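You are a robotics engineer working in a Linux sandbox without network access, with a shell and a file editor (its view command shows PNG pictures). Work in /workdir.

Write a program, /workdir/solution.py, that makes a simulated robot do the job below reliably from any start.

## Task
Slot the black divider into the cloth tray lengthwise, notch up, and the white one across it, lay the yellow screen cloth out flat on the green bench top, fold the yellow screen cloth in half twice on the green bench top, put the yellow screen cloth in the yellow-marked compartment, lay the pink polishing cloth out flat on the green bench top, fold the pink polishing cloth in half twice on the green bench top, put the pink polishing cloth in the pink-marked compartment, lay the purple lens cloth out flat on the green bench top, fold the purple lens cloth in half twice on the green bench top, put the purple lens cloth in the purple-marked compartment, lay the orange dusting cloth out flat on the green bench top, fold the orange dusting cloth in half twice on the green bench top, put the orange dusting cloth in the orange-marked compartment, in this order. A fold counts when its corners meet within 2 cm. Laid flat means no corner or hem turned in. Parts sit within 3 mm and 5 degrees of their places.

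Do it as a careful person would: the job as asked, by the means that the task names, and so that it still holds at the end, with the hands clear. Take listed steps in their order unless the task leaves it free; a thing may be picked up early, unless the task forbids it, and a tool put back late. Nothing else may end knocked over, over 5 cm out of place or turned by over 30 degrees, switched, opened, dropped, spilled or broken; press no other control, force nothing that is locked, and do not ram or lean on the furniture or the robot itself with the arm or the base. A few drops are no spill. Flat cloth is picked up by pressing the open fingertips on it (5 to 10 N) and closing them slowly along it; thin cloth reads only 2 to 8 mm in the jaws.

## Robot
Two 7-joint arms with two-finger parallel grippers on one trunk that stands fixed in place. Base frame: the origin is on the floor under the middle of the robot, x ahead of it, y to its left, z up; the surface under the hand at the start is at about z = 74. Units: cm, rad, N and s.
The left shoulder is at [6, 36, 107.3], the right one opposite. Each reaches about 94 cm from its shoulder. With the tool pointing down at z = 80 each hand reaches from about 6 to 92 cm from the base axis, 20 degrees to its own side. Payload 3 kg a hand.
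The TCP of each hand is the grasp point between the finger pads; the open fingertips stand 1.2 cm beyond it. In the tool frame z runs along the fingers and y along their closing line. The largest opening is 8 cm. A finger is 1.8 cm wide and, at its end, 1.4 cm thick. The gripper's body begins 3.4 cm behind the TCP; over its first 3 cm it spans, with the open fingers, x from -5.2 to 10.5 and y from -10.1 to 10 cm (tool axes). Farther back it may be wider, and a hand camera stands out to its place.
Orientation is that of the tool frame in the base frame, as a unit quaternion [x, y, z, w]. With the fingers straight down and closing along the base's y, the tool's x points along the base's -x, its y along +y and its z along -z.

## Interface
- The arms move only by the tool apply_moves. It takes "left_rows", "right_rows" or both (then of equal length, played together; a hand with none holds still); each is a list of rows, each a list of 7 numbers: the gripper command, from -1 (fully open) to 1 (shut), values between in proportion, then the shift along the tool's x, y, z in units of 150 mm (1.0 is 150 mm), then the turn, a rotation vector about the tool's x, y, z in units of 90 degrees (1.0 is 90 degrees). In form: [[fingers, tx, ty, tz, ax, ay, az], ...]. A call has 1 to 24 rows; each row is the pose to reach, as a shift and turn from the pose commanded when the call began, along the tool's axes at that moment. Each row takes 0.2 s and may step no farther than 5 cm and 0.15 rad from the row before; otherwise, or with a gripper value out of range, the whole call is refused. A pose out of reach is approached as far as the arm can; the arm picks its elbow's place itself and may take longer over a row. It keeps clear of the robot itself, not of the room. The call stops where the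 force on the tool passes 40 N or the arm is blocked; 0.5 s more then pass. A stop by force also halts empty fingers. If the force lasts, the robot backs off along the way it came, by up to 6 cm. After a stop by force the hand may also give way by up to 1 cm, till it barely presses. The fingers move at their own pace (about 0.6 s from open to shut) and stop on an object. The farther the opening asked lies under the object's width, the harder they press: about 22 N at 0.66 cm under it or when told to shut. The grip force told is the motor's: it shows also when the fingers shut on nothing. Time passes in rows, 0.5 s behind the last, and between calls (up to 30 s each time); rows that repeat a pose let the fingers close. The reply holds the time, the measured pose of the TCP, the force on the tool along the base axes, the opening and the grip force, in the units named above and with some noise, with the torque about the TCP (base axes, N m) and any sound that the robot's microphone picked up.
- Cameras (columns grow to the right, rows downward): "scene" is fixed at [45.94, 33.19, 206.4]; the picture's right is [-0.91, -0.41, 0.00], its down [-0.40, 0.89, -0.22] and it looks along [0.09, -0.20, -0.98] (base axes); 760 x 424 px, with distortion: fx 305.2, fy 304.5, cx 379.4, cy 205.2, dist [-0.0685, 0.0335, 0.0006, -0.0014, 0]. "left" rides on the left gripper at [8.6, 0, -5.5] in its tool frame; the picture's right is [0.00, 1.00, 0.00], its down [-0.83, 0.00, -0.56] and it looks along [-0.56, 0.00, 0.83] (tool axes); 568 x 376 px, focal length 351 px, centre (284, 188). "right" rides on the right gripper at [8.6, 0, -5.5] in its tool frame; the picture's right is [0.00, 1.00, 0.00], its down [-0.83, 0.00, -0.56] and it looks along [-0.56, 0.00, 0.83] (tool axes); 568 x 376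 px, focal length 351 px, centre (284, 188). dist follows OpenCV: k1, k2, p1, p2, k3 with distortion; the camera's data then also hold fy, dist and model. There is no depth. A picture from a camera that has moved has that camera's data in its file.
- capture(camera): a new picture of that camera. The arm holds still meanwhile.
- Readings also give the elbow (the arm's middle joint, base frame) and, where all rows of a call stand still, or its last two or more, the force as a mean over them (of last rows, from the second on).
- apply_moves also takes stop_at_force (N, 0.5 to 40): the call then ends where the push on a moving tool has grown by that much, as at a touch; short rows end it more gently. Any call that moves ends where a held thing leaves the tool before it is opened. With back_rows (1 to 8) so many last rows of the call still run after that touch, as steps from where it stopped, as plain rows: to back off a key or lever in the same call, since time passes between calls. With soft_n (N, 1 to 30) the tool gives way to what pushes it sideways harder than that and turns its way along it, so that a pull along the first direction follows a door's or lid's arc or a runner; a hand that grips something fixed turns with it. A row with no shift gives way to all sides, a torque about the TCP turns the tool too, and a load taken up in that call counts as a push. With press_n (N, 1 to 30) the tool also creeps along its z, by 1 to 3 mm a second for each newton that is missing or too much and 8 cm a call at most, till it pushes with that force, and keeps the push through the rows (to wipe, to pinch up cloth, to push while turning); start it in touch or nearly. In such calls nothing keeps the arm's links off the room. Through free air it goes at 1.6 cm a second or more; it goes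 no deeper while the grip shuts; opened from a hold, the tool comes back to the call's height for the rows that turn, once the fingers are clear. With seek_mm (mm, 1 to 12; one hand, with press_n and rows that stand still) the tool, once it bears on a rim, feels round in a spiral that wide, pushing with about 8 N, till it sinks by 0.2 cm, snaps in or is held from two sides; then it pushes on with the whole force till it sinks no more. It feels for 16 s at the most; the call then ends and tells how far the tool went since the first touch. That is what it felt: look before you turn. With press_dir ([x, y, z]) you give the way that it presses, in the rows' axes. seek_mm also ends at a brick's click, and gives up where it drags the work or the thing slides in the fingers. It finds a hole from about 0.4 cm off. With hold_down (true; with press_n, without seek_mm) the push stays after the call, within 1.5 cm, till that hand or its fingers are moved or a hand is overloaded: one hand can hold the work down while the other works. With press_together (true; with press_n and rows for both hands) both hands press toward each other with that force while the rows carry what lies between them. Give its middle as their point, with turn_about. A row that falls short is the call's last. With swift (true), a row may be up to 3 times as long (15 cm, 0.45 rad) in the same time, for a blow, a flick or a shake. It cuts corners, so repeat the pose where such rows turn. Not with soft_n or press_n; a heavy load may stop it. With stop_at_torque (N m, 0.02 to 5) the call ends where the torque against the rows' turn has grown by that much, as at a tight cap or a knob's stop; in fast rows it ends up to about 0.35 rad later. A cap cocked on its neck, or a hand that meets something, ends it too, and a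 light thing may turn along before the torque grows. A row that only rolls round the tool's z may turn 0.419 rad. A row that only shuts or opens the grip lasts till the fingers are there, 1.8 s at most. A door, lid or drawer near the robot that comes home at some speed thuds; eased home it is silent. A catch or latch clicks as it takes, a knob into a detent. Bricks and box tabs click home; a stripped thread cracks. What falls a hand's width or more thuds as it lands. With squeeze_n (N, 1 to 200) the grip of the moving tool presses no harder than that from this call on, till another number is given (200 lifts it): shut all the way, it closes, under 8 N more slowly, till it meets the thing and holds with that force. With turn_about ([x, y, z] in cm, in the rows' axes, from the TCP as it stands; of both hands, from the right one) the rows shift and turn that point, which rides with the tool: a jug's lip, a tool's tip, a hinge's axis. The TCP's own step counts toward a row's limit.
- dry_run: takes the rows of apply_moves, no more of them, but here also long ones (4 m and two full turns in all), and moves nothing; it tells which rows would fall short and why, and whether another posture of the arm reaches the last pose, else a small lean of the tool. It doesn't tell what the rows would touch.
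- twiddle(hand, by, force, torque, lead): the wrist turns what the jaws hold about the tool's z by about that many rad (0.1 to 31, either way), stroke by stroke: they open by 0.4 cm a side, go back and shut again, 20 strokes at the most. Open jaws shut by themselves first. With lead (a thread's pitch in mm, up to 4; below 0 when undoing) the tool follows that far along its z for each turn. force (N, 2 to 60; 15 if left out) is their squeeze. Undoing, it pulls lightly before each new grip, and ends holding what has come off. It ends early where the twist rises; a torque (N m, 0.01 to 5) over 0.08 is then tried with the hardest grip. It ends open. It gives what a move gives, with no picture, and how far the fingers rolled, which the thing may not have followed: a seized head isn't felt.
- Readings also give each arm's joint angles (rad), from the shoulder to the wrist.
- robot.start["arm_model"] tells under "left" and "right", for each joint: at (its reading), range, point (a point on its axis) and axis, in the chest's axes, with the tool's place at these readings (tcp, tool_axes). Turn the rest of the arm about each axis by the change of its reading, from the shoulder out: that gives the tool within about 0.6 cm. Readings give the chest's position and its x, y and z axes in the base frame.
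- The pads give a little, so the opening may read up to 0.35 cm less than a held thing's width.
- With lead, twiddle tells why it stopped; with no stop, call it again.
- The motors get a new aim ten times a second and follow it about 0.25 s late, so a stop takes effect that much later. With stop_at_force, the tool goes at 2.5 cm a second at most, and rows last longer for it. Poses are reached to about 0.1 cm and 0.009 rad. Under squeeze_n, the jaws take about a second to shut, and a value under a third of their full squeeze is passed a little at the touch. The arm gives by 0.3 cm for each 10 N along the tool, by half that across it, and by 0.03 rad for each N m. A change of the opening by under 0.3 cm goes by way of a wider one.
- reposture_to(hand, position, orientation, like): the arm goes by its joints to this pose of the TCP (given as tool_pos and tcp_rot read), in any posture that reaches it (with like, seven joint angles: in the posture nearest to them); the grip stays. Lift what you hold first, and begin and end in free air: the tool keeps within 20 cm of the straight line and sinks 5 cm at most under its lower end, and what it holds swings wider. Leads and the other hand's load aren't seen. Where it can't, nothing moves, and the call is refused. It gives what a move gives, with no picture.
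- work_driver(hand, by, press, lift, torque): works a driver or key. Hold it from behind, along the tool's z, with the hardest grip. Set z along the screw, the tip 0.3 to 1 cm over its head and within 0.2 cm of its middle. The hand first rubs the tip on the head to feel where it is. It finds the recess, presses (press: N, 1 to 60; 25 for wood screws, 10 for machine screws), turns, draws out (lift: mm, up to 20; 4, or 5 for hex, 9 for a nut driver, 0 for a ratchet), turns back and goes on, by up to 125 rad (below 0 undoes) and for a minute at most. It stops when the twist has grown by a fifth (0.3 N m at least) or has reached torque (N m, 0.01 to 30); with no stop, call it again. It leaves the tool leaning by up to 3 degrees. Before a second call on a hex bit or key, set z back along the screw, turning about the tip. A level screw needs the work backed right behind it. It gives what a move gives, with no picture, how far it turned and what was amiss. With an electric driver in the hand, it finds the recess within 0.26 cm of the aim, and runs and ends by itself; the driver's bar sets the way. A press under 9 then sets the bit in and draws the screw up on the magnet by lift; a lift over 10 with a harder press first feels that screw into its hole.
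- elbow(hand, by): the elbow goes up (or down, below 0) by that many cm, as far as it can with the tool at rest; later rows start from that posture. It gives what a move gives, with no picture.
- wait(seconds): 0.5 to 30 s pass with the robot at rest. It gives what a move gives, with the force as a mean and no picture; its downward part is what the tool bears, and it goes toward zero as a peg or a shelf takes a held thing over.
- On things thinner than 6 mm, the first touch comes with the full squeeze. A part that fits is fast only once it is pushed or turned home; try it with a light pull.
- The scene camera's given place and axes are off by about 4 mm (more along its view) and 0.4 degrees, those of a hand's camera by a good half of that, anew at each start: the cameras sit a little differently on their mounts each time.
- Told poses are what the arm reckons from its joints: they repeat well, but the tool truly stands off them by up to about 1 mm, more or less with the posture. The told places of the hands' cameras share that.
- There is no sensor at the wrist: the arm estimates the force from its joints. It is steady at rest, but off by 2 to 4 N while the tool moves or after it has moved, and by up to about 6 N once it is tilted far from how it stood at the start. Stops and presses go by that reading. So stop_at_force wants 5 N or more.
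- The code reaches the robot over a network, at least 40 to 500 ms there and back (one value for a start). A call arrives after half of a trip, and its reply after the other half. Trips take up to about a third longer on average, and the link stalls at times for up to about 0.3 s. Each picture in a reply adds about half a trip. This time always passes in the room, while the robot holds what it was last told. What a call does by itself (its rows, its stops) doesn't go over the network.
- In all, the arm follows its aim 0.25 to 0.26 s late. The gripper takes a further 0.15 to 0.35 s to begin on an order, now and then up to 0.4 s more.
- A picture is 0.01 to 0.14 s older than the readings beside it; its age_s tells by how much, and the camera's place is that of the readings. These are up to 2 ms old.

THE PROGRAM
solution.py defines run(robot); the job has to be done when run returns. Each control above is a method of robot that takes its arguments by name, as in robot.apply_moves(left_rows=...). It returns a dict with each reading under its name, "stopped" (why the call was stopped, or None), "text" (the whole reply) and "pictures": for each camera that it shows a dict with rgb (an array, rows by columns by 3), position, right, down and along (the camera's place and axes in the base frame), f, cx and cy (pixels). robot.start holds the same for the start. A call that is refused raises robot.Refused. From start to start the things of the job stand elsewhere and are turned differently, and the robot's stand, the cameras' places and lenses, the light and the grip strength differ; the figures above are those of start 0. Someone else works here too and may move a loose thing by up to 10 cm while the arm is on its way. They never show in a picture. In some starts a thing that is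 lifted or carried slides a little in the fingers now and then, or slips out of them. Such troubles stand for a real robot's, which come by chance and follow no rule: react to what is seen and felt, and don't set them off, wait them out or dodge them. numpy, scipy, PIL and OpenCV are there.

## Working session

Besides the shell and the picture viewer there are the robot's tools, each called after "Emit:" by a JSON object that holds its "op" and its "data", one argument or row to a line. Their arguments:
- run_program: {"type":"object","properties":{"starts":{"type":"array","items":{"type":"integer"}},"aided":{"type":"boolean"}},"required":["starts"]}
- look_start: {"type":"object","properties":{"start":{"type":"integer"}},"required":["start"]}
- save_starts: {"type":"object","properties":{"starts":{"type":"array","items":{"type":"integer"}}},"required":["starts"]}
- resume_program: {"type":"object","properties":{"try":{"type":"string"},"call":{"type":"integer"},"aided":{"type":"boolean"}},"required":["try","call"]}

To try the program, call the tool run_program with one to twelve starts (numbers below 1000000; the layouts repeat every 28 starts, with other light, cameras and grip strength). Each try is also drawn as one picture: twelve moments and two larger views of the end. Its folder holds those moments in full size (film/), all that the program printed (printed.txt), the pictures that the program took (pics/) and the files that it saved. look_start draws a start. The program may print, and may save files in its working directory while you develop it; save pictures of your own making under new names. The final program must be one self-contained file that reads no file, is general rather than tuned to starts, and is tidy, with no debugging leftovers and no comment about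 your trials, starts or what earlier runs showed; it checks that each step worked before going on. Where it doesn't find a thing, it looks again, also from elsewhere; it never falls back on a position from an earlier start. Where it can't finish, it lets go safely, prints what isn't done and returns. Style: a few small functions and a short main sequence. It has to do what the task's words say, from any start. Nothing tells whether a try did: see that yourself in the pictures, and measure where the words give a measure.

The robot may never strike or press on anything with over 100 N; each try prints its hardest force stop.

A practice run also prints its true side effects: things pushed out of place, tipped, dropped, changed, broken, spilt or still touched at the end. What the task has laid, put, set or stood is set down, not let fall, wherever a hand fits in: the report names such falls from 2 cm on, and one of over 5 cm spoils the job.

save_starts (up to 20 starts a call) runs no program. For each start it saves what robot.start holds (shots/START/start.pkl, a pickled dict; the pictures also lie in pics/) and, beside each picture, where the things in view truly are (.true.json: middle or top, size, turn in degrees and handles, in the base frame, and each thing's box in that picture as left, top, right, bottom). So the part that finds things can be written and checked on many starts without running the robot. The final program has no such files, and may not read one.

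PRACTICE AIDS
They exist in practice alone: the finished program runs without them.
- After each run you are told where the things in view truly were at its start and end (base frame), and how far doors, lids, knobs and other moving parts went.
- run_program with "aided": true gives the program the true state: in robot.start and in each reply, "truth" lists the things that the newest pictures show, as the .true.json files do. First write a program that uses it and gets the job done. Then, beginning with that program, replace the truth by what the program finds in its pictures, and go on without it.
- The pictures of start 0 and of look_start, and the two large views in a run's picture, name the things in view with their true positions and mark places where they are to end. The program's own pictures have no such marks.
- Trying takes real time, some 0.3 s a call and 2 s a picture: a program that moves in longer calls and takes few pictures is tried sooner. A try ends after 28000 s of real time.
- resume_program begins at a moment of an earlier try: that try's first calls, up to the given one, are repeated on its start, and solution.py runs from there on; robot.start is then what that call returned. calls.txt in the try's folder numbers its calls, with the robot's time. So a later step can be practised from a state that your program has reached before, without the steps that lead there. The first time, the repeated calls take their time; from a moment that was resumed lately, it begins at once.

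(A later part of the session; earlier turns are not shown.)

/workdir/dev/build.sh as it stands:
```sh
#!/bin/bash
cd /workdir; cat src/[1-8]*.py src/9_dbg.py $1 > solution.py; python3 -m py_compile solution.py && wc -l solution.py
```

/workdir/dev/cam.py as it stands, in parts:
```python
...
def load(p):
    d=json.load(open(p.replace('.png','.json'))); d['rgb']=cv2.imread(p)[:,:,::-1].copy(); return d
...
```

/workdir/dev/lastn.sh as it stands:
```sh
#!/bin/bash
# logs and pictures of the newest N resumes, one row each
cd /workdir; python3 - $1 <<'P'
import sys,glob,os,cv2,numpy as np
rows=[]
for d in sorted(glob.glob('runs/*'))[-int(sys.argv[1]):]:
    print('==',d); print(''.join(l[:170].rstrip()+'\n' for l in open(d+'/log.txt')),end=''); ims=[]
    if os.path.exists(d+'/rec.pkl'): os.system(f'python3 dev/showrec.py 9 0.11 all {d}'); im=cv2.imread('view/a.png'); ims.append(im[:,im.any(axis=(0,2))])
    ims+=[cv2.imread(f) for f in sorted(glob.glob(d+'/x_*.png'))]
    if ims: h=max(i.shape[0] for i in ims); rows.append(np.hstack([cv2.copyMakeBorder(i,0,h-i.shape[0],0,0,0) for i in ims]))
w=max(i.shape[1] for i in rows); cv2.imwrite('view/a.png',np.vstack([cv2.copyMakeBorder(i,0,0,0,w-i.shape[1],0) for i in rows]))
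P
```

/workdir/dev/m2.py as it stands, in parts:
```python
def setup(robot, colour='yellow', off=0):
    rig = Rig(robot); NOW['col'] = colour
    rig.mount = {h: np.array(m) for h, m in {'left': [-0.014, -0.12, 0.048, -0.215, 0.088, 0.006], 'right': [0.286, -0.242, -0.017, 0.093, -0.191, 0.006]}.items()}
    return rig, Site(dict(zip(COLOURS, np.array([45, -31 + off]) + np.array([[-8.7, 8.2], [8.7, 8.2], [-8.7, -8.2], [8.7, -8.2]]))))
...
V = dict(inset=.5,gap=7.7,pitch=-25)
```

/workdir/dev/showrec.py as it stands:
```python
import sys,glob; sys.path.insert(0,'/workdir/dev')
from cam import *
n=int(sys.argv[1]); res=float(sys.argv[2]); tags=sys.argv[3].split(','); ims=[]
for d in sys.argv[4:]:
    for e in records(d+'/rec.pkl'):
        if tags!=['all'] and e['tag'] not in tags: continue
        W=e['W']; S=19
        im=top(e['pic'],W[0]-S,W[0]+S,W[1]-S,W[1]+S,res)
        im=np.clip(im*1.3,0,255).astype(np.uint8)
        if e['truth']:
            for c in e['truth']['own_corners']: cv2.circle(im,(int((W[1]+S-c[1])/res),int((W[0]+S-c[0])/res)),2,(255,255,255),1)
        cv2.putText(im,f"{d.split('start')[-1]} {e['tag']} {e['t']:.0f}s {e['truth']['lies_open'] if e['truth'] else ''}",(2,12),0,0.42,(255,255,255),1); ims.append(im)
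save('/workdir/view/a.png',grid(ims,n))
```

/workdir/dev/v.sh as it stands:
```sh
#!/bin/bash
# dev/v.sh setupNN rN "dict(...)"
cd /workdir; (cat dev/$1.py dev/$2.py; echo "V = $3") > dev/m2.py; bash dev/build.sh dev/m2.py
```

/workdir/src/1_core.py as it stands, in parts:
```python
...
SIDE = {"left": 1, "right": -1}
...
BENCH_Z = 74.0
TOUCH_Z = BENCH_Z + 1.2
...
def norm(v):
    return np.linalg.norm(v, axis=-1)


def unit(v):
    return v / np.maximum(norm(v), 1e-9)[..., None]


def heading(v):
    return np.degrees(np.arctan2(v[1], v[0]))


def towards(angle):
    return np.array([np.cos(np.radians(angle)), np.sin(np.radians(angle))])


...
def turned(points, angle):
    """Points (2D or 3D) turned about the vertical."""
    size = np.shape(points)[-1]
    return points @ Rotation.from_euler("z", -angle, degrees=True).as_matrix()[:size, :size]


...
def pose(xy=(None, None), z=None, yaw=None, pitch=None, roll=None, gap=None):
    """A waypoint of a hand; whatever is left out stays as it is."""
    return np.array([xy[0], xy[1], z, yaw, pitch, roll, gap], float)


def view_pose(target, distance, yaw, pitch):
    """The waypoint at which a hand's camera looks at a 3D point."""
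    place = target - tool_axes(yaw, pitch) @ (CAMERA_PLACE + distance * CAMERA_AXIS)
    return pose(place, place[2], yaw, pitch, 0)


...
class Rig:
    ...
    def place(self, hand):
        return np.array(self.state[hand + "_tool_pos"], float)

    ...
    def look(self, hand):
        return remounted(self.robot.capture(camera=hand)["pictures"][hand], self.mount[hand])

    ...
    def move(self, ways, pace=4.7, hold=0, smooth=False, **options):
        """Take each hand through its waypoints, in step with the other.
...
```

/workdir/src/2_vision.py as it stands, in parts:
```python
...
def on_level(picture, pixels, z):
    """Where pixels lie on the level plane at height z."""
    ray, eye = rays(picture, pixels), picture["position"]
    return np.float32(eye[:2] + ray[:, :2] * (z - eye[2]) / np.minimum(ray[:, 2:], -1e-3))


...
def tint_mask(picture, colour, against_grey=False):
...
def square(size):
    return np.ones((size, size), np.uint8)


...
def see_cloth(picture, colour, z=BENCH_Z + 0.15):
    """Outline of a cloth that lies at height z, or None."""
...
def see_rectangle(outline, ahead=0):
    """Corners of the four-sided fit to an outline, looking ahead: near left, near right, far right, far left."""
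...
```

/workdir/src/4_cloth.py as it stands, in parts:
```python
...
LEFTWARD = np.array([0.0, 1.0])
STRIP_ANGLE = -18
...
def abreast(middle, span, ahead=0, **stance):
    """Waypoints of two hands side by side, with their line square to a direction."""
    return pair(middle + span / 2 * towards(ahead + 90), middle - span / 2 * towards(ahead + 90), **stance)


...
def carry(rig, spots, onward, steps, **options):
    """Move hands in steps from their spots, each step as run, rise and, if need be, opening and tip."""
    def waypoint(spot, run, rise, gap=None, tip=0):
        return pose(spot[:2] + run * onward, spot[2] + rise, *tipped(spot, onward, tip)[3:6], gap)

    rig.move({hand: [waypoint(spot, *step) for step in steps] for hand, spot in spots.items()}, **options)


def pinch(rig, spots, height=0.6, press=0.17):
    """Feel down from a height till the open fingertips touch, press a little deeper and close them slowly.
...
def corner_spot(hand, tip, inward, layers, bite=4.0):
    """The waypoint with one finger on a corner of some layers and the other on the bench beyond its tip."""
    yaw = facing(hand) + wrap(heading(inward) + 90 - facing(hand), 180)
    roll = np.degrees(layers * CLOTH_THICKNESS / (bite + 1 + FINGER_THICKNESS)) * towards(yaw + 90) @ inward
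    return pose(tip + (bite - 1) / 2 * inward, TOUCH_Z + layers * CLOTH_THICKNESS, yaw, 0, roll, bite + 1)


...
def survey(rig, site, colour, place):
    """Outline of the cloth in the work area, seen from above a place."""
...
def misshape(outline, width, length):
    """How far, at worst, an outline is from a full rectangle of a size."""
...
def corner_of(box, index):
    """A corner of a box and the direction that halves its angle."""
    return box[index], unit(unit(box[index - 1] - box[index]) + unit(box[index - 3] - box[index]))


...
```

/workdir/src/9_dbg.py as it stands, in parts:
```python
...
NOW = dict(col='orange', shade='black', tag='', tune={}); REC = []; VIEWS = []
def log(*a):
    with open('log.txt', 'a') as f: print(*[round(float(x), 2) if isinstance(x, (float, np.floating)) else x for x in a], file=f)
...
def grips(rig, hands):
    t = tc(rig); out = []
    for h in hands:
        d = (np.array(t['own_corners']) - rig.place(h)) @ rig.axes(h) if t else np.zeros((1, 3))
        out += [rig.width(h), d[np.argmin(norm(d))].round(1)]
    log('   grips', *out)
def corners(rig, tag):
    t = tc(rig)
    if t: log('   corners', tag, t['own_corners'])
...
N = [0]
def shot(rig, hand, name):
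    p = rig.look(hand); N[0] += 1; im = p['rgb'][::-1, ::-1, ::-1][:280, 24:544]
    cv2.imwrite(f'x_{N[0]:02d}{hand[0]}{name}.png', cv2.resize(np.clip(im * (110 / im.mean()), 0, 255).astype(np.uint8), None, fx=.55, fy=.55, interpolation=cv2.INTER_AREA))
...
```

View /workdir/view/a.png

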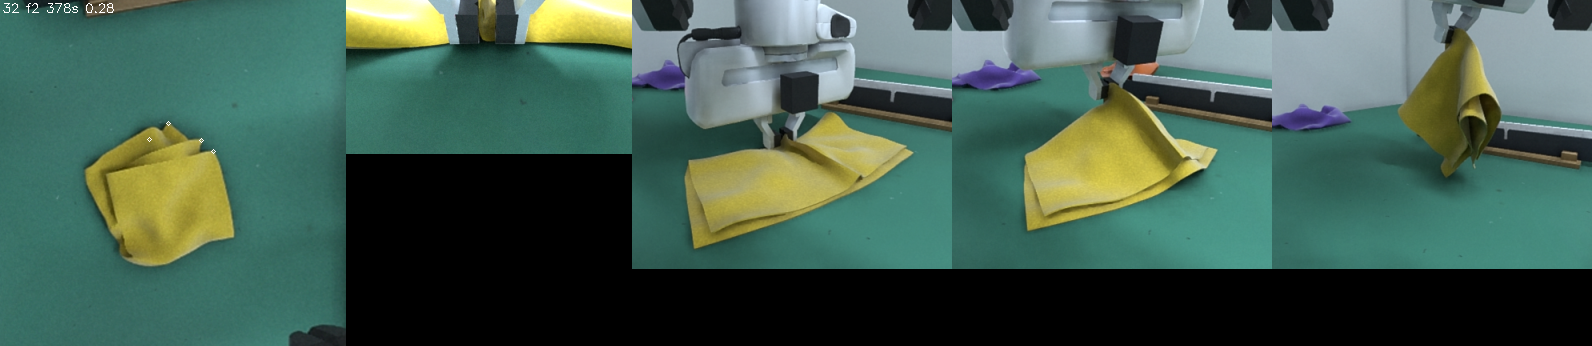

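```bash
cd /workdir && python3 - <<'P'
import cv2,numpy as np
ims=[]
for n in (178,180,183):
    im=cv2.imread(f'runs/055_start32/pics/{n}_right.png')[::-1,::-1][60:360,120:450]
    ims.append(cv2.resize(np.clip(im*(120/im.mean()),0,255).astype(np.uint8),None,fx=1.6,fy=1.6,interpolation=cv2.INTER_CUBIC))
cv2.imwrite('view/a.png',np.hstack(ims))
P
python3 - <<'P'
import json,glob
f=sorted(glob.glob('/workdir/shots/*/pics/*scene.true.json'))[0]
d=json.load(open(f))
for t in (d if isinstance(d,list) else d.get('things',d)):
    if 'cloth' in t['name']: print(t)
P
```

```text
{'name': 'yellow screen cloth', 'centre': [35.2, 27.4, 75.7], 'corners': [[31.0, 31.3, 76.4], [36.6, 16.1, 74.2], [40.1, 18.8, 74.5], [38.6, 34.2, 76.3]], 'top_z': 78.5, 'own_corners': [[38.9, 26.5, 74.1], [34.3, 35.1, 74.1], [31.3, 21.8, 74.6], [36.6, 16.1, 74.2]], 'lies_open': 0.22, 'box': [397, 245, 423, 288]}
{'name': 'pink polishing cloth', 'centre': [37.8, 51.6, 75.8], 'corners': [[32.3, 45.5, 74.4], [46.1, 45.3, 74.2], [47.0, 55.9, 74.8], [33.4, 63.5, 74.1]], 'top_z': 80.7, 'own_corners': [[39.9, 44.9, 74.1], [32.3, 53.0, 74.1], [33.4, 63.5, 74.1], [42.4, 48.2, 74.2]], 'lies_open': 0.38, 'box': [356, 299, 400, 353]}
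{'name': 'purple lens cloth', 'centre': [61.0, 49.8, 75.4], 'corners': [[47.9, 46.8, 76.1], [61.2, 40.9, 74.1], [68.6, 51.7, 75.3], [56.7, 59.9, 74.1]], 'top_z': 79.1, 'own_corners': [[62.9, 53.8, 74.1], [56.7, 59.9, 74.1], [47.9, 46.8, 76.1], [59.7, 43.5, 74.1]], 'lies_open': 0.4, 'box': [312, 274, 363, 321]}
{'name': 'orange dusting cloth', 'centre': [63.4, 23.1, 75.5], 'corners': [[55.5, 18.3, 74.6], [64.4, 15.4, 75.5], [76.5, 25.1, 74.1], [57.7, 34.4, 74.2]], 'top_z': 78.7, 'own_corners': [[59.5, 16.4, 74.1], [54.2, 22.7, 74.1], [57.7, 34.4, 74.2], [76.5, 25.1, 74.1]], 'lies_open': 0.42, 'box': [325, 216, 375, 263]}
{'name': 'cloth tray', 'centre': [45.0, -31.0, 76.0], 'size': [33.0, 35.0, 4.0], 'yaw': -90.0, 'tilt': 0, 'foot_top_z': [74.0, 78.0], 'box': [391, 98, 488, 190]}
```

View /workdir/view/a.png

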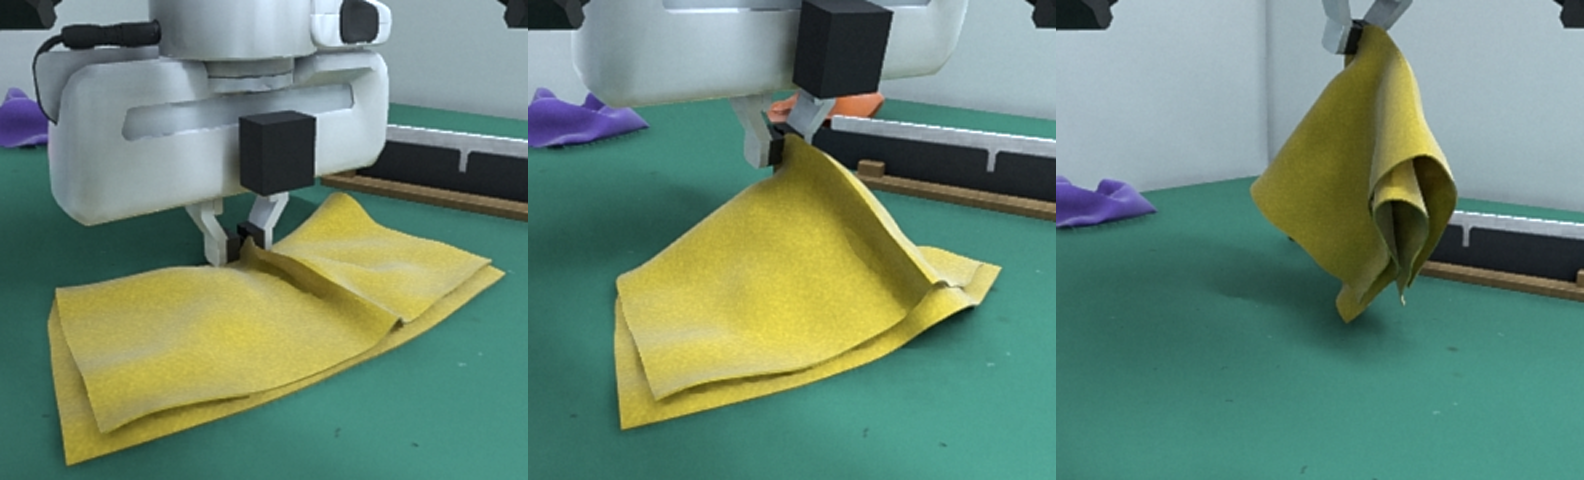

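```bash
cd /workdir && grep -h "corners start" runs/054*/log.txt; cat > dev/r6.py <<'E'
def run(robot):
    rig, site = setup(robot); colour = 'yellow'; NOW['tune']['shots'] = 0
    try:
        box = see_rectangle(see_cloth(rig.look('left'), colour), STRIP_ANGLE); corners(rig, 'start')
        O = (box[0] + box[3]) / 2; Nn = (box[1] + box[2]) / 2; along = unit(box[3] - box[0]); inward = turned(along, -90)
        rig.move({'right': [pose(Nn + 14 * inward, BENCH_Z + 16, heading(-inward), 5, 0, 7.7)]})
        pinch(rig, {'left': pose(O + V['inset'] * inward, TOUCH_Z, heading(inward), 0, 0, V['gap'])}, height=0.9)
        rig.move({'left': [pose(z=TOUCH_Z + V['lift'], pitch=25)]}, pace=1)
        rig.move({'right': [pose(Nn + 2 * inward, BENCH_Z + 6)]}, hold=1); shot(rig, 'right', 'pre')
        picture = rig.look('right'); mask = cv2.morphologyEx(tint_mask(picture, colour), cv2.MORPH_OPEN, square(3))
        places = on_level(picture, np.argwhere(mask)[:, ::-1], BENCH_Z + 0.1) - Nn
        hem = [Nn + s * 4.5 * along + inward * np.percentile((places @ inward)[np.abs(places @ along - s * 4.5) < 0.5], 99.5) for s in (-1, 1)]
        log('hem', [(h - Nn) @ inward for h in hem])
        spot = pose(np.mean(hem, axis=0) - V['rin'] * inward, TOUCH_Z, heading(hem[1] - hem[0]) + 90, V['lean'], 0, 7.7)
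        NOW['tune']['shots'] = 1; pinch(rig, {'right': spot}); shot(rig, 'right', 'got')
        span = norm(rig.place('left')[:2] - rig.place('right')[:2]) + V['span']; log('span', span)
        spots = abreast((rig.place('left')[:2] + rig.place('right')[:2]) / 2, span, heading(along), lean=15)
        carry(rig, spots, along, [(0, 3), (0, 13)], pace=2, hold=3); grips(rig, SIDE); corners(rig, 'hang'); shot(rig, 'right', 'hang'); shot(rig, 'left', 'hang')
        carry(rig, spots, -along, [(-7, 13), (-7, 11), (-5, 8.5), (-1, 6.8), (2.5, 4.5), (6, 2.2), (8, 1)], pace=2); corners(rig, 'laid')
        carry(rig, spots, -along, [(8, 1, 2), (8, 1, 4), (8, 1), (8, 1), (9.5, 2.5), (11, 5)])
        NOW['tag'] = 'f2'; misshape(survey(rig, site, colour, O + 4 * inward), 12.8, 12.8); corners(rig, 'f2')
    except Exception: log(traceback.format_exc())
E
bash dev/v.sh setup32 r6 "dict(inset=0.5,gap=7.7,lift=1.0,rin=0.2,lean=4,span=-1.0)"
```

```text
   corners start [[58.4, -3.2, 74.4], [58.0, -3.0, 74.1], [34.1, 5.1, 74.1], [34.4, 4.4, 74.9]]
1146 solution.py
```

Emit:
{"op": "resume_program", "data": {
  "try": "046_start32",
  "call": 134,
  "aided": true
}}

```text
start 32: the program ran to its end; ended at 398 s after 23 calls; force stops 0; side effects: none; picture: runs/056_start32/film.png
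truly, at the start (base frame, cm): black divider middle [68.6, 5.7, 76.5], turned -80.0 degrees; white divider middle [73.8, 6.6, 76.5], turned -80.0 degrees; yellow screen cloth middle [35.2, 27.4, 75.7], its own corners [[38.9, 26.5, 74.1], [34.3, 35.1, 74.1], [31.3, 21.8, 74.6], [36.6, 16.1, 74.2]], 22% lying open; green bench top top [63.0, 2.5, 74.0], turned 90.0 degrees; yellow-marked compartment top [36.3, -22.8, 74.4], turned -90.0 degrees; pink polishing cloth middle [37.8, 51.6, 75.8], its own corners [[39.9, 44.9, 74.1], [32.3, 53.0, 74.1], [33.4, 63.5, 74.1], [42.4, 48.2, 74.2]], 38% lying open; pink-marked compartment top [53.7, -22.8, 74.4], turned -90.0 degrees; purple lens cloth middle [59.2, 52.7, 75.5], its own corners [[61.9, 57.5, 74.1], [56.0, 63.1, 74.1], [49.4, 58.6, 75.8], [58.7, 49.1, 74.1]], 38% lying open; purple-marked compartment top [36.3, -39.2, 74.4], turned -90.0 degrees; orange dusting cloth middle [64.5, 19.1, 77.4], its own corners [[62.5, 12.9, 74.9], [57.1, 19.4, 74.1], [61.9, 18.4, 78.7], [74.6, 16.9, 77.0]], 23% lying open; orange-marked compartment top [53.7, -39.2, 74.4], turned -90.0 degrees; divider stand middle [71.2, 6.1, 75.0], turned -80.0 degrees; cloth tray middle [45.0, -31.0, 76.0], turned -90.0 degrees
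truly, at the end (base frame, cm): black divider middle [68.6, 5.7, 76.5], turned -80.0 degrees; white divider middle [73.8, 6.6, 76.5], turned -80.0 degrees; yellow screen cloth middle [45.4, 8.2, 75.3], its own corners [[47.9, 1.6, 74.1], [52.8, 3.9, 74.1], [48.1, 5.3, 74.1], [45.4, 5.7, 75.4]], 26% lying open; green bench top top [63.0, 2.5, 74.0], turned 90.0 degrees; yellow-marked compartment top [36.3, -22.8, 74.4], turned -90.0 degrees; pink polishing cloth middle [37.8, 51.6, 75.8], its own corners [[39.9, 44.9, 74.1], [32.3, 53.0, 74.1], [33.4, 63.5, 74.1], [42.4, 48.2, 74.2]], 38% lying open; pink-marked compartment top [53.7, -22.8, 74.4], turned -90.0 degrees; purple lens cloth middle [59.2, 52.7, 75.5], its own corners [[61.9, 57.5, 74.1], [56.0, 63.1, 74.1], [49.4, 58.6, 75.8], [58.7, 49.1, 74.1]], 38% lying open; orange dusting cloth middle [84.3, 33.4, 76.1], its own corners [[79.6, 31.6, 74.1], [77.7, 32.6, 74.1], [78.4, 37.2, 74.2], [85.6, 31.7, 74.1]], 25% lying open; orange-marked compartment top [53.7, -39.2, 74.4], turned -90.0 degrees; cloth tray middle [45.0, -31.0, 76.0], turned -90.0 degrees; divider stand middle [71.2, 6.1, 75.0], turned -80.0 degrees
```

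```bash
cd /workdir && bash dev/lastn.sh 1
```

```text
== runs/056_start32
   corners start [[58.4, -3.2, 74.4], [58.0, -3.0, 74.1], [34.1, 5.1, 74.1], [34.4, 4.4, 74.9]]
   pinch 361.6 0 [75.47] [(6.7, 0.83)]
hem [-0.5931315305037111, -0.44730775537724377]
   pinch 377.4 0 [75.45] [(6.3, 0.34)]
span 10.35
   grips 0.26 [-5.3 -0.6 10.3] 0.34 [-0.4  0.6  8.8]
   corners hang [[49.1, 2.0, 77.9], [51.8, 4.6, 74.1], [42.2, 6.4, 74.1], [46.8, 4.4, 79.6]]
   corners laid [[47.7, 1.6, 74.4], [52.8, 3.7, 74.1], [48.1, 5.3, 74.1], [45.4, 6.2, 75.1]]
   elbow 390.2 2.8 left [0.101, 0.079, 0.63] [0.757, 0.063, -0.047] 0.05 None
   elbow 393.0 4.8 right [-1.944, 0.576, 2.129] [0.234, -0.33, 0.005] 0.04 None
 survey yellow f2 t 397.8 area 150 (0.26, 78.2) [3.  3.7 4.9 5.  5.4 7.7]
  shape [ 9.75 13.29 11.34 13.99] blunt 1.95 ragged 1.46
   corners f2 [[47.9, 1.6, 74.1], [52.8, 3.9, 74.1], [48.1, 5.3, 74.1], [45.4, 5.7, 75.4]]
```

View /workdir/view/a.png

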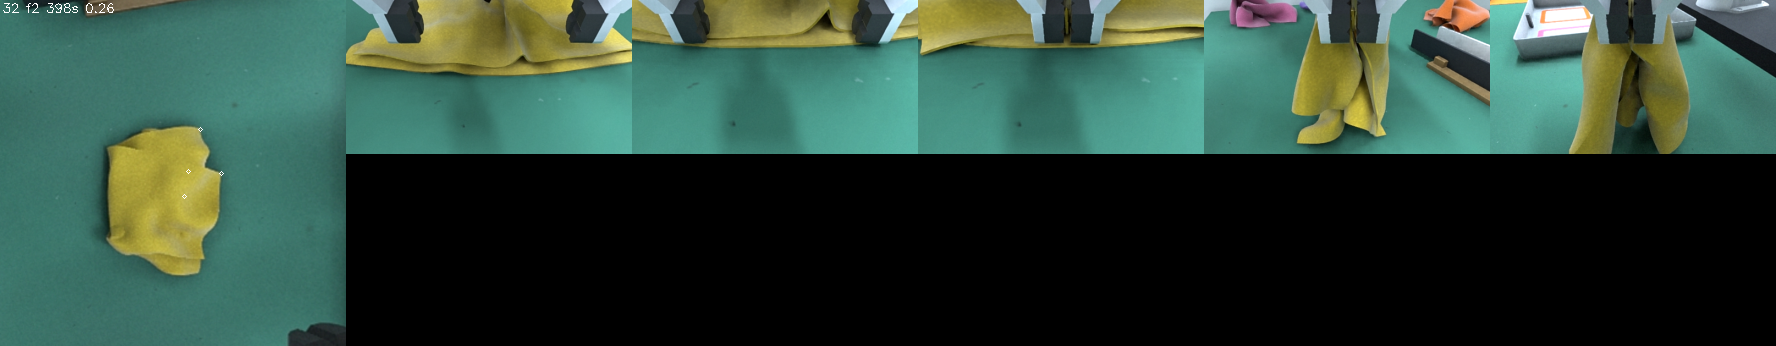

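```bash
cd /workdir; for d in runs/025* runs/029*; do echo $d; tail -22 $d/log.txt | cut -c1-170; ls $d | tr '\n' ' '; done
```

```text
runs/025_start50
 survey yellow  t 499.5 area 323 (0.52, 75.4) [ 0.6  0.8 24.9 25.1 25.2 25.4]
edge 2.0 [('9 ', 75.59, 0.0), ('10', 75.56, -0.1)] [(75.92, 9.2, 0.31), (75.71, 5.5, 0.77)]
   grips 0.24 [0.6 0.1 0.5] 0.29 [-9.9  0.   4. ]
   corners up [[38.6, 7.8, 77.2], [39.0, 7.4, 76.8], [51.4, 26.1, 74.2], [51.1, 25.9, 74.9]]
 survey yellow  t 524.4 area 318 (0.52, 75.3) [ 0.4  0.8 24.5 24.7 24.9 25. ]
edge 2.7 [('10', 75.58, 1.0), ('9 ', 75.57, -0.3)] [(75.61, 3.0, 0.19), (75.59, -0.8, 0.24)]
   grips 0.19 [ 0.6  0.  -0. ] 0.24 [-8.3  3.2  5.8]
   corners up [[39.3, 8.4, 78.1], [38.7, 4.9, 74.7], [51.4, 26.1, 74.2], [51.0, 25.9, 74.9]]
 survey yellow  t 546.9 area 296 (0.48, 76.4) [ 0.8  1.3 23.7 24.  24.4 24.8]
edge 3.4 [('6 ', 75.6, 0.4), ('5 ', 76.48, 2.1)] [(75.68, 3.3, 0.26), (76.41, 0.0, 0.12)]
   grips 0.19 [-0.4 -0.1 -0.1] 0.12 [-7.6  3.1  5.1]
   corners up [[40.8, 8.5, 78.3], [40.9, 5.3, 75.2], [51.4, 26.1, 74.2], [51.0, 25.9, 74.9]]
   !! 566.2 {'left': 3.289182605748539, 'right': 1.9212928482578175} 
   grips 0.19 [-0.4 -0.  -0.1] 0.12 [-5.1  6.2  4.4]
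   corners over [[48.2, 19.1, 80.6], [50.2, 12.8, 76.6], [51.4, 26.1, 74.2], [51.1, 25.8, 74.9]]
   !! 568.6 {'left': 8.330348047622305, 'right': 6.7783992359685925} 
 survey yellow  t 574.2 area 162 (0.27, 76.4) [ 0.4  1.1  1.3 11.9 12.9 13.2]
  shape [12.63 13.   12.52 12.85] blunt 0.49 ragged 0.32
calls.txt film film.png log.txt pics printed.txt rec.pkl solution.py trace.txt x_01lup.png x_02rup.png x_03lup.png x_04rup.png x_05lup.png x_06rup.png x_07lover.png x_08rover.png x_09loff.png x_10roff.png runs/029_start50
 survey yellow  t 499.5 area 323 (0.52, 75.4) [ 0.6  0.8 24.9 25.1 25.2 25.4]
edge 3.5 [('8 ', 75.62, -0.1), ('10', 75.53, 0.4)] [(75.62, 1.8, 0.48), (75.58, 1.0, 0.22)]
   grips 0.48 [2.  0.2 0.6] 0.22 [-9.2 -0.1  4. ]
   corners up [[37.0, 5.5, 74.7], [37.5, 5.3, 74.5], [49.0, 22.4, 76.6], [48.8, 22.7, 77.1]]
   grips 0.5 [1.8 0.2 0.6] 0.22 [-9.1  0.1  4.1]
   corners over [[37.0, 5.4, 74.7], [37.5, 5.3, 74.5], [39.5, 8.7, 74.9], [39.3, 8.9, 75.3]]
   corners open [[37.0, 5.3, 74.6], [37.4, 5.3, 74.4], [39.1, 7.7, 76.1], [38.2, 6.5, 76.0]]
   corners swept [[36.9, 5.2, 74.3], [37.4, 5.3, 74.1], [36.3, 3.7, 75.9], [36.0, 3.6, 74.9]]
 survey yellow  t 535.1 area 169 (0.28, 75.9) [0.5 1.  1.9 2.3 2.3 2.6]
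  shape [13.28 12.81 13.29 12.87] blunt 0.71 ragged 0.56
calls.txt film film.png log.txt pics printed.txt rec.pkl solution.py trace.txt x_01lp.png x_02rp.png x_03lup.png x_04rup.png x_05lover.png x_06rover.png x_07lopen.png x_08ropen.png x_09loff.png x_10roff.png 
```

```bash
cd /workdir; for d in runs/051* runs/052* runs/053* runs/054*; do echo $d; tail -1 $d/solution.py | cut -c1-260; grep -v elbow $d/log.txt | cut -c1-150 | head -24; done
```

```text
runs/051_start32
V = [(5,1.2,.12),(5,1.2,.12),(4,1.1,.12),(4,1.1,.12),(6,1.3,.1),(6,1.3,.1)]
   pinch 352.8 0 [75.31] [(3.8, 0.29)]
5 1.2 0.12 before [ 0.37 -0.  ] [74.1 74.4] after [[0.1, -0.0, 1.1], [-0.1, -0.0, 0.4]]
   pinch 367.2 0 [75.31] [(3.5, 0.34)]
5 1.2 0.12 before [0.   0.37] [74.1 74.9] after [[-0.4, 0.1, 0.9], [1.0, 0.1, -0.2]]
   pinch 381.0 0 [75.33] [(1.7, 0.26)]
4 1.1 0.12 before [ 1.89 -0.  ] [74.1 75.2] after [[0.4, -0.1, 1.3], [0.4, -0.1, -1.2]]
   pinch 394.7 0 [75.34] [(2.4, 0.29)]
4 1.1 0.12 before [0.   0.07] [74.1 74.1] after [[1.4, -0.1, 1.1], [-0.7, 0.1, 1.2]]
   pinch 409.1 0 [75.28] [(3.0, 0.29)]
6 1.3 0.1 before [ 1.94 -0.  ] [74.1 75.3] after [[0.2, -0.0, 1.1], [-0.0, -1.5, -2.2]]
   pinch 423.5 0 [75.32] [(5.0, 0.31)]
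6 1.3 0.1 before [0.   0.48] [74.3 74.6] after [[-1.3, 0.0, 0.3], [1.2, 1.3, -1.0]]
runs/052_start32
V = dict(bite=4.2,ra=0,lbite=3.5,la=25,ll=0,press=.12,span=.8,short=3.5,splay=10,h=1.2,out=[(0,1.2,1),(0,1.2,3),(0,1.2,7),(0,1.2),(0,2),(0,6)])
{'bite': 4.2, 'ra': 0, 'lbite': 3.5, 'la': 25, 'll': 0, 'press': 0.12, 'span': 0.8, 'short': 3.5, 'splay': 10, 'h': 1.2, 'out': [(0, 1.2, 1), (0, 1.2,
[33.89  4.41] [58.52 -3.27]
   pinch 352.0 0 [75.34] [(5.1, 0.26)]
   grips 0.26 [-0.9  0.  -0.3]
   pinch 363.4 0 [75.41] [(7.6, 0.31)]
   grips 0.31 [-7.1 -2.7 -0.9]
span 8.15
   corners land [[37.9, 5.5, 77.0], [37.9, 5.0, 75.1], [34.6, 4.3, 74.2], [35.2, 4.3, 74.4]]
   grips 0.34 [-7.8  1.4  2.6] 0.26 [-0.8  0.  -0.3]
[-2.1, -3.4, 1.8]
 survey yellow f2 t 385.1 area 157 (0.26, 76.8) [0.8 2.  2.7 2.9 3.3 4.4]
  shape [11.75 14.28 12.92 11.41] blunt 1.05 ragged 0.85
   corners f2 [[33.4, 5.8, 74.5], [37.6, 4.8, 75.5], [34.6, 4.3, 74.1], [35.2, 3.8, 74.3]]
runs/053_start32
V = dict(bite=3.6,ra=10,lbite=3.5,la=25,ll=0,press=.12,span=.8,short=3.5,splay=0,h=1.5,out=[(0,1.5,1),(0.5,1.5,2),(1,1.5,3),(1.5,1.5,4),(2,1.5),(7,1.5),(7,6)])
{'bite': 3.6, 'ra': 10, 'lbite': 3.5, 'la': 25, 'll': 0, 'press': 0.12, 'span': 0.8, 'short': 3.5, 'splay': 0, 'h': 1.5, 'out': [(0, 1.5, 1), (0.5, 1.
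[33.89  4.41] [58.52 -3.27]
   pinch 351.8 0 [75.36] [(5.2, 0.21)]
   grips 0.21 [-0.3 -0.   1.3]
   pinch 362.9 0 [75.43] [(6.9, 0.23)]
   grips 0.23 [-7.7 -2.6  0.7]
span 9.06
   corners land [[37.9, 5.2, 75.7], [49.1, 5.4, 76.1], [34.1, 5.1, 74.1], [34.6, 4.3, 74.9]]
   grips 0.23 [-8.   0.1  4.4] 0.21 [-0.4  0.   1.3]
[-2.3, 0.8, -0.1]
 survey yellow f2 t 381.9 area 161 (0.28, 76.3) [ 1.   1.   1.6 14.1 14.3 14.7]
  shape [13.31 13.74 11.99 12.06] blunt 0.84 ragged 0.71
   corners f2 [[34.8, 4.3, 75.3], [48.6, 6.9, 75.9], [34.1, 5.1, 74.1], [34.6, 4.3, 74.3]]
runs/054_start32
V = dict(bite=4.6,ra=0,lbite=2.6,lt=1.6,la=35,ll=8,press=.12,span=0,short=4,splay=15,h=2.5,out=[(0,2.5,1),(0,2.5,3),(0,2.5,7),(0,2.5),(0,3),(0,6)])
   corners start [[58.4, -3.2, 74.4], [58.0, -3.0, 74.1], [34.1, 5.1, 74.1], [34.4, 4.4, 74.9]]
   pinch 352.2 0 [75.34] [(3.2, 0.26)]
   grips 0.26 [ 0.1 -0.   0.6]
   pinch 363.4 0 [75.51] [(7.3, 0.21)]
   grips 0.21 [-8.1 -2.2  1.4]
   corners held [[56.4, 0.8, 75.7], [56.5, 0.8, 74.9], [34.5, 4.4, 74.1], [35.4, 3.5, 74.8]]
span 8.64
   corners land [[38.4, 4.8, 77.2], [38.5, 4.9, 76.4], [34.5, 4.4, 74.1], [35.3, 3.6, 74.8]]
   grips 0.21 [-7.1  2.3  4.3] 0.26 [ 0.2 -0.   0.5]
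[-2.1, 0.4, -0.2]
 survey yellow f2 t 379.3 area 161 (0.27, 76.5) [1.1 1.1 2.  3.  3.5 4.3]
  shape [13.37 13.77 12.64 11.36] blunt 0.79 ragged 0.60
   corners f2 [[33.5, 4.4, 74.6], [37.7, 4.8, 75.5], [34.5, 4.4, 74.1], [35.3, 3.6, 74.2]]
```

```bash
cd /workdir && cat > dev/r7.py <<'E'
def close_up(rig, hand, xy, yaw, name, dist=20, pitch=15):
    rig.move({hand: [view_pose(np.append(xy, BENCH_Z + .5), dist, yaw, pitch) + [0, 0, 1, 0, 0, 0, 0], pose(gap=8)]}, hold=1)
    p = rig.look(hand); N[0] += 1; im = p['rgb'][::-1, ::-1, ::-1][50:350, 84:484]
    cv2.imwrite(f'x_{N[0]:02d}{hand[0]}{name}.png', np.clip(im * (110 / im.mean()), 0, 255).astype(np.uint8))
def run(robot):
    rig, site = setup(robot); colour = 'yellow'
    try:
        box = see_rectangle(see_cloth(rig.look('left'), colour), STRIP_ANGLE)
        rig.move({"left": [pose(box[3] + 12 * LEFTWARD, BENCH_Z + 20, pitch=0)]})
        pinch(rig, {"right": corner_spot('right', box[2], turned(corner_of(box, 2)[1], V['ra']), 1.2, V['bite'])}, press=.12); grips(rig, ['right'])
        rig.move({"right": [pose(z=TOUCH_Z + 1.2), pose(yaw=heading(box[3] - box[2]), pitch=24, roll=0)]})
        pinch(rig, {"left": corner_spot('left', box[3] + .4 * unit(box[2] - box[3]), turned(corner_of(box, 3)[1], -35), 1.6, 2.6) + [0, 0, .1, 0, 8, 0, 0]}, press=.12); grips(rig, ['left'])
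        ahead = heading(box[0] - box[1]) - 90
        inward = -towards(ahead); span = norm(rig.place('left')[:2] - rig.place('right')[:2])
        a = (rig.place('left')[:2] + rig.place('right')[:2]) / 2; b = a + (((box[0] + box[1]) / 2 - a) @ inward - V['short']) * inward
        ways = {h: [] for h in SIDE}
        for s, z, sp in ((0, 1.5, -15), (.1, 4, -10), (.3, 6.5, 0), (.55, 7, V['splay'] / 2), (.8, 5, V['splay']), (1, V['h'], V['splay'])):
            for h, p in abreast(a + s * (b - a), span, ahead, lean=22, splay=sp).items(): ways[h].append(p + [0, 0, z, 0, 0, 0, 0])
        rig.move(ways, pace=2); corners(rig, 'land')
        spots = abreast(b, span, ahead, lean=22, splay=V['splay']); h = V['h']
        out = [(0.5, h, 1), (1, h, 2), (1.5, h, 3), (2, h, 4), (2.5, h, 5)]
        for hand in ('right', 'left'):
            d = turned(inward, -SIDE[hand] * V['dir'])
            carry(rig, {hand: spots[hand]}, d, out, pace=1.2, hold=1); shot(rig, hand, 'open'); corners(rig, 'open')
            carry(rig, {hand: spots[hand]}, d, [(9, V['h2']), (9, 6)], pace=1.2); corners(rig, 'swept')
        NOW['tag'] = 'f2'; misshape(survey(rig, site, colour, b), 12.8, 12.8)
        close_up(rig, 'right', box[1] + 3 * towards(ahead + 45), ahead + 70, 'end')
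    except Exception: log(traceback.format_exc())
E
bash dev/v.sh setup32 r7 "dict(bite=4.4,ra=0,short=3.0,splay=20,h=1.1,h2=0.9,dir=25)"
```

```text
1152 solution.py
```

Emit:
{"op": "resume_program", "data": {
  "try": "046_start32",
  "call": 134,
  "aided": true
}}

```text
start 32: the program ran to its end; ended at 388 s after 22 calls; force stops 0; side effects: none; picture: runs/057_start32/film.png
truly, at the start (base frame, cm): black divider middle [68.6, 5.7, 76.5], turned -80.0 degrees; white divider middle [73.8, 6.6, 76.5], turned -80.0 degrees; yellow screen cloth middle [35.2, 27.4, 75.7], its own corners [[38.9, 26.5, 74.1], [34.3, 35.1, 74.1], [31.3, 21.8, 74.6], [36.6, 16.1, 74.2]], 22% lying open; green bench top top [63.0, 2.5, 74.0], turned 90.0 degrees; yellow-marked compartment top [36.3, -22.8, 74.4], turned -90.0 degrees; pink polishing cloth middle [37.8, 51.6, 75.8], its own corners [[39.9, 44.9, 74.1], [32.3, 53.0, 74.1], [33.4, 63.5, 74.1], [42.4, 48.2, 74.2]], 38% lying open; pink-marked compartment top [53.7, -22.8, 74.4], turned -90.0 degrees; purple lens cloth middle [59.2, 52.7, 75.5], its own corners [[61.9, 57.5, 74.1], [56.0, 63.1, 74.1], [49.4, 58.6, 75.8], [58.7, 49.1, 74.1]], 38% lying open; purple-marked compartment top [36.3, -39.2, 74.4], turned -90.0 degrees; orange dusting cloth middle [64.5, 19.1, 77.4], its own corners [[62.5, 12.9, 74.9], [57.1, 19.4, 74.1], [61.9, 18.4, 78.7], [74.6, 16.9, 77.0]], 23% lying open; orange-marked compartment top [53.7, -39.2, 74.4], turned -90.0 degrees; divider stand middle [71.2, 6.1, 75.0], turned -80.0 degrees; cloth tray middle [45.0, -31.0, 76.0], turned -90.0 degrees
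truly, at the end (base frame, cm): black divider middle [68.7, 5.7, 76.5], turned -80.0 degrees; white divider middle [73.8, 6.6, 76.5], turned -80.0 degrees; yellow screen cloth middle [42.1, 8.5, 74.6], its own corners [[34.1, 6.9, 74.9], [37.2, 8.2, 75.0], [34.1, 5.1, 74.1], [34.8, 4.2, 74.8]], 27% lying open; green bench top top [63.0, 2.5, 74.0], turned 90.0 degrees; pink polishing cloth middle [37.8, 51.6, 75.8], its own corners [[39.9, 44.9, 74.1], [32.3, 53.0, 74.1], [33.4, 63.5, 74.1], [42.4, 48.2, 74.2]], 38% lying open; pink-marked compartment top [53.7, -22.8, 74.4], turned -90.0 degrees; purple lens cloth middle [59.2, 52.7, 75.5], its own corners [[61.9, 57.5, 74.1], [56.0, 63.1, 74.1], [49.4, 58.6, 75.8], [58.7, 49.1, 74.1]], 38% lying open; purple-marked compartment top [36.3, -39.2, 74.4], turned -90.0 degrees; orange dusting cloth middle [84.3, 33.4, 76.1], its own corners [[79.6, 31.6, 74.1], [77.7, 32.6, 74.1], [78.4, 37.2, 74.2], [85.6, 31.7, 74.1]], 25% lying open; orange-marked compartment top [53.7, -39.2, 74.4], turned -90.0 degrees; cloth tray middle [45.0, -31.0, 76.0], turned -90.0 degrees; divider stand middle [71.2, 6.1, 75.0], turned -80.0 degrees
```

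```bash
cd /workdir && bash dev/lastn.sh 1
```

```text
== runs/057_start32
   pinch 352.8 0 [75.34] [(3.2, 0.23)]
   grips 0.23 [0.4 0.  0.8]
   pinch 362.9 0 [75.5] [(7.0, 0.26)]
   grips 0.26 [-7.6 -2.   0.2]
   corners land [[38.3, 8.2, 77.0], [38.4, 7.4, 75.5], [34.1, 5.1, 74.1], [34.9, 4.2, 74.9]]
   corners open [[34.2, 7.0, 75.2], [37.3, 8.1, 75.2], [34.1, 5.1, 74.1], [34.8, 4.2, 74.9]]
   corners swept [[34.2, 7.0, 75.1], [37.2, 8.2, 75.1], [34.1, 5.1, 74.1], [34.8, 4.2, 74.8]]
   corners open [[34.1, 6.9, 74.9], [37.2, 8.2, 74.9], [34.1, 5.1, 74.1], [34.8, 4.2, 74.8]]
   corners swept [[34.1, 6.9, 74.9], [37.2, 8.2, 75.0], [34.1, 5.1, 74.1], [34.8, 4.2, 74.8]]
   elbow 379.4 2.0 left [-0.187, -0.344, 0.895] [0.604, -0.208, 0.182] 0.06 None
   elbow 381.4 4.4 right [-1.829, 0.689, 2.014] [0.232, -0.328, 0.005] 0.02 None
 survey yellow f2 t 385.8 area 157 (0.27, 77.2) [1.3 2.  2.8 3.4 4.5 4.7]
  shape [13.31 12.72 12.55 11.86] blunt 0.90 ragged 0.64
```

View /workdir/view/a.png

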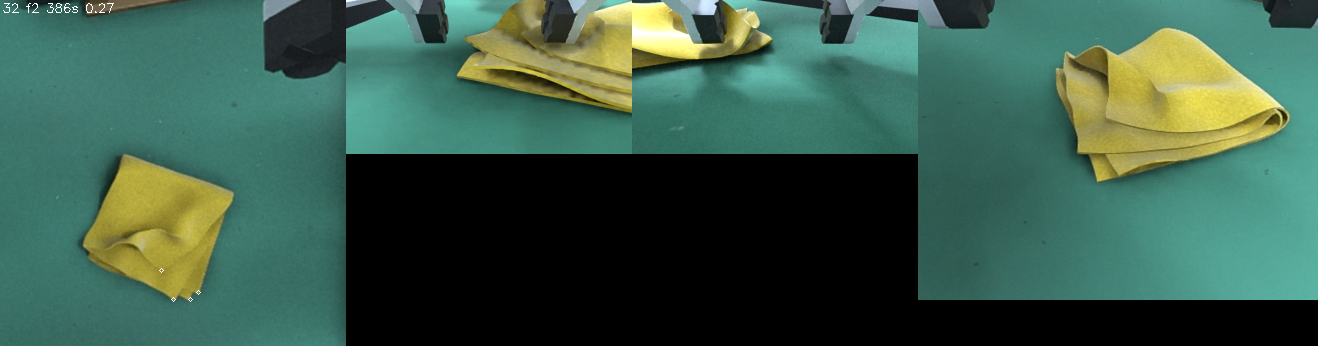

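```bash
cd /workdir && python3 - <<'P'
s=open('dev/r7.py').read()
a=s.index("        for hand in ('right', 'left'):\n            d ="); b=s.index("        NOW['tag']")
s=s[:a]+'''        carry(rig, {'left': spots['left']}, turned(inward, -25), out + [(9, .9), (9, 6)], pace=1.2)
        rig.move({"left": [pose(box[0] + 14 * LEFTWARD + [4, 0], BENCH_Z + 20, pitch=0)]})
        d = turned(inward, V['dir'])
        carry(rig, {'right': spots['right']}, turned(inward, 25), out + [(3, h, 6)], pace=1.2, hold=1); corners(rig, 'open')
        rig.move({'right': [pose(pitch=0)]})
        rig.move({'right': [pose(z=TOUCH_Z - .3)]}, pace=.08, stop_at_force=5); shot(rig, 'right', 'pin'); log(rig.place('right'))
        spot = {'right': rig.aim['right'].copy()}
        for run_ in V['runs']:
            carry(rig, spot, d, [(run_, -.1)], pace=.5); corners(rig, f'drag {run_} {rig.state["right_force"][2]}')
        rig.move({'right': [pose(z=BENCH_Z + 8)]}, pace=2)
'''+s[b:]
s=s.replace("- V['short']) * inward\n","- V['short']) * inward + V['side'] * turned(inward, 90)\n")
open('dev/r7.py','w').write(s)
P
bash dev/v.sh setup32 r7 "dict(bite=4.4,ra=0,short=3.3,side=1.3,splay=20,h=1.1,dir=45,runs=[.1,1.5,3,4.5,6])"
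```

```text
1158 solution.py
```

Emit:
{"op": "resume_program", "data": {
  "try": "046_start32",
  "call": 134,
  "aided": true
}}

```text
start 32: the program ran to its end; ended at 396 s after 28 calls; force stops 0; side effects: none; picture: runs/058_start32/film.png
truly, at the start (base frame, cm): black divider middle [68.6, 5.7, 76.5], turned -80.0 degrees; white divider middle [73.8, 6.6, 76.5], turned -80.0 degrees; yellow screen cloth middle [35.2, 27.4, 75.7], its own corners [[38.9, 26.5, 74.1], [34.3, 35.1, 74.1], [31.3, 21.8, 74.6], [36.6, 16.1, 74.2]], 22% lying open; green bench top top [63.0, 2.5, 74.0], turned 90.0 degrees; yellow-marked compartment top [36.3, -22.8, 74.4], turned -90.0 degrees; pink polishing cloth middle [37.8, 51.6, 75.8], its own corners [[39.9, 44.9, 74.1], [32.3, 53.0, 74.1], [33.4, 63.5, 74.1], [42.4, 48.2, 74.2]], 38% lying open; pink-marked compartment top [53.7, -22.8, 74.4], turned -90.0 degrees; purple lens cloth middle [59.2, 52.7, 75.5], its own corners [[61.9, 57.5, 74.1], [56.0, 63.1, 74.1], [49.4, 58.6, 75.8], [58.7, 49.1, 74.1]], 38% lying open; purple-marked compartment top [36.3, -39.2, 74.4], turned -90.0 degrees; orange dusting cloth middle [64.5, 19.1, 77.4], its own corners [[62.5, 12.9, 74.9], [57.1, 19.4, 74.1], [61.9, 18.4, 78.7], [74.6, 16.9, 77.0]], 23% lying open; orange-marked compartment top [53.7, -39.2, 74.4], turned -90.0 degrees; divider stand middle [71.2, 6.1, 75.0], turned -80.0 degrees; cloth tray middle [45.0, -31.0, 76.0], turned -90.0 degrees
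truly, at the end (base frame, cm): black divider middle [68.7, 5.7, 76.5], turned -80.0 degrees; white divider middle [73.8, 6.6, 76.5], turned -80.0 degrees; yellow screen cloth middle [39.9, 7.6, 74.6], its own corners [[31.9, 3.7, 74.1], [32.5, 2.2, 74.3], [34.1, 5.1, 74.1], [34.2, 3.9, 74.1]], 30% lying open; green bench top top [63.0, 2.5, 74.0], turned 90.0 degrees; pink polishing cloth middle [37.8, 51.6, 75.8], its own corners [[39.9, 44.9, 74.1], [32.3, 53.0, 74.1], [33.4, 63.5, 74.1], [42.4, 48.2, 74.2]], 38% lying open; pink-marked compartment top [53.7, -22.8, 74.4], turned -90.0 degrees; purple lens cloth middle [59.2, 52.7, 75.5], its own corners [[61.9, 57.5, 74.1], [56.0, 63.1, 74.1], [49.4, 58.6, 75.8], [58.7, 49.1, 74.1]], 38% lying open; purple-marked compartment top [36.3, -39.2, 74.4], turned -90.0 degrees; orange dusting cloth middle [84.3, 33.4, 76.1], its own corners [[79.6, 31.6, 74.1], [77.7, 32.6, 74.1], [78.4, 37.2, 74.2], [85.6, 31.7, 74.1]], 25% lying open; orange-marked compartment top [53.7, -39.2, 74.4], turned -90.0 degrees; cloth tray middle [45.0, -31.0, 76.0], turned -90.0 degrees; divider stand middle [71.2, 6.1, 75.0], turned -80.0 degrees
```

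```bash
cd /workdir && bash dev/lastn.sh 1
```

```text
== runs/058_start32
   pinch 352.8 0 [75.34] [(3.2, 0.23)]
   grips 0.23 [0.4 0.  0.8]
   pinch 362.9 0 [75.5] [(7.0, 0.26)]
   grips 0.26 [-7.6 -2.   0.2]
   corners land [[38.2, 6.9, 77.0], [38.2, 6.2, 75.5], [34.1, 5.1, 74.1], [34.6, 4.0, 74.9]]
   corners open [[34.1, 5.2, 75.1], [36.8, 5.6, 75.0], [34.1, 5.1, 74.1], [34.3, 4.0, 74.7]]
[35.03  5.86 75.65]
   corners drag 0.1 5.0 [[34.1, 5.2, 74.8], [36.8, 5.6, 74.8], [34.1, 5.1, 74.1], [34.3, 4.0, 74.2]]
   corners drag 1.5 3.4 [[33.8, 5.0, 74.8], [35.6, 5.1, 74.7], [34.1, 5.1, 74.1], [34.3, 4.0, 74.1]]
   corners drag 3 4.8 [[32.9, 4.4, 74.4], [34.4, 4.5, 75.0], [34.1, 5.1, 74.1], [34.2, 3.9, 74.1]]
   corners drag 4.5 3.4 [[32.2, 4.2, 74.1], [33.0, 3.8, 74.5], [34.1, 5.1, 74.0], [34.2, 3.9, 74.1]]
   corners drag 6 4.2 [[31.9, 3.8, 74.1], [31.7, 3.0, 74.2], [34.1, 5.1, 74.0], [34.2, 3.9, 74.0]]
   elbow 389.0 1.9 left [-0.086, -0.276, 0.834] [0.585, -0.182, 0.22] 0.05 None
   elbow 390.9 2.6 right [-0.438, -0.415, 0.719] [0.162, -0.321, 0.082] 0.07 None
 survey yellow f2 t 393.5 area 177 (0.3, 76.1) [1.2 1.6 2.3 2.4 2.6 3.3]
  shape [13.59 13.66 13.8  12.55] blunt 1.69 ragged 1.21
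```

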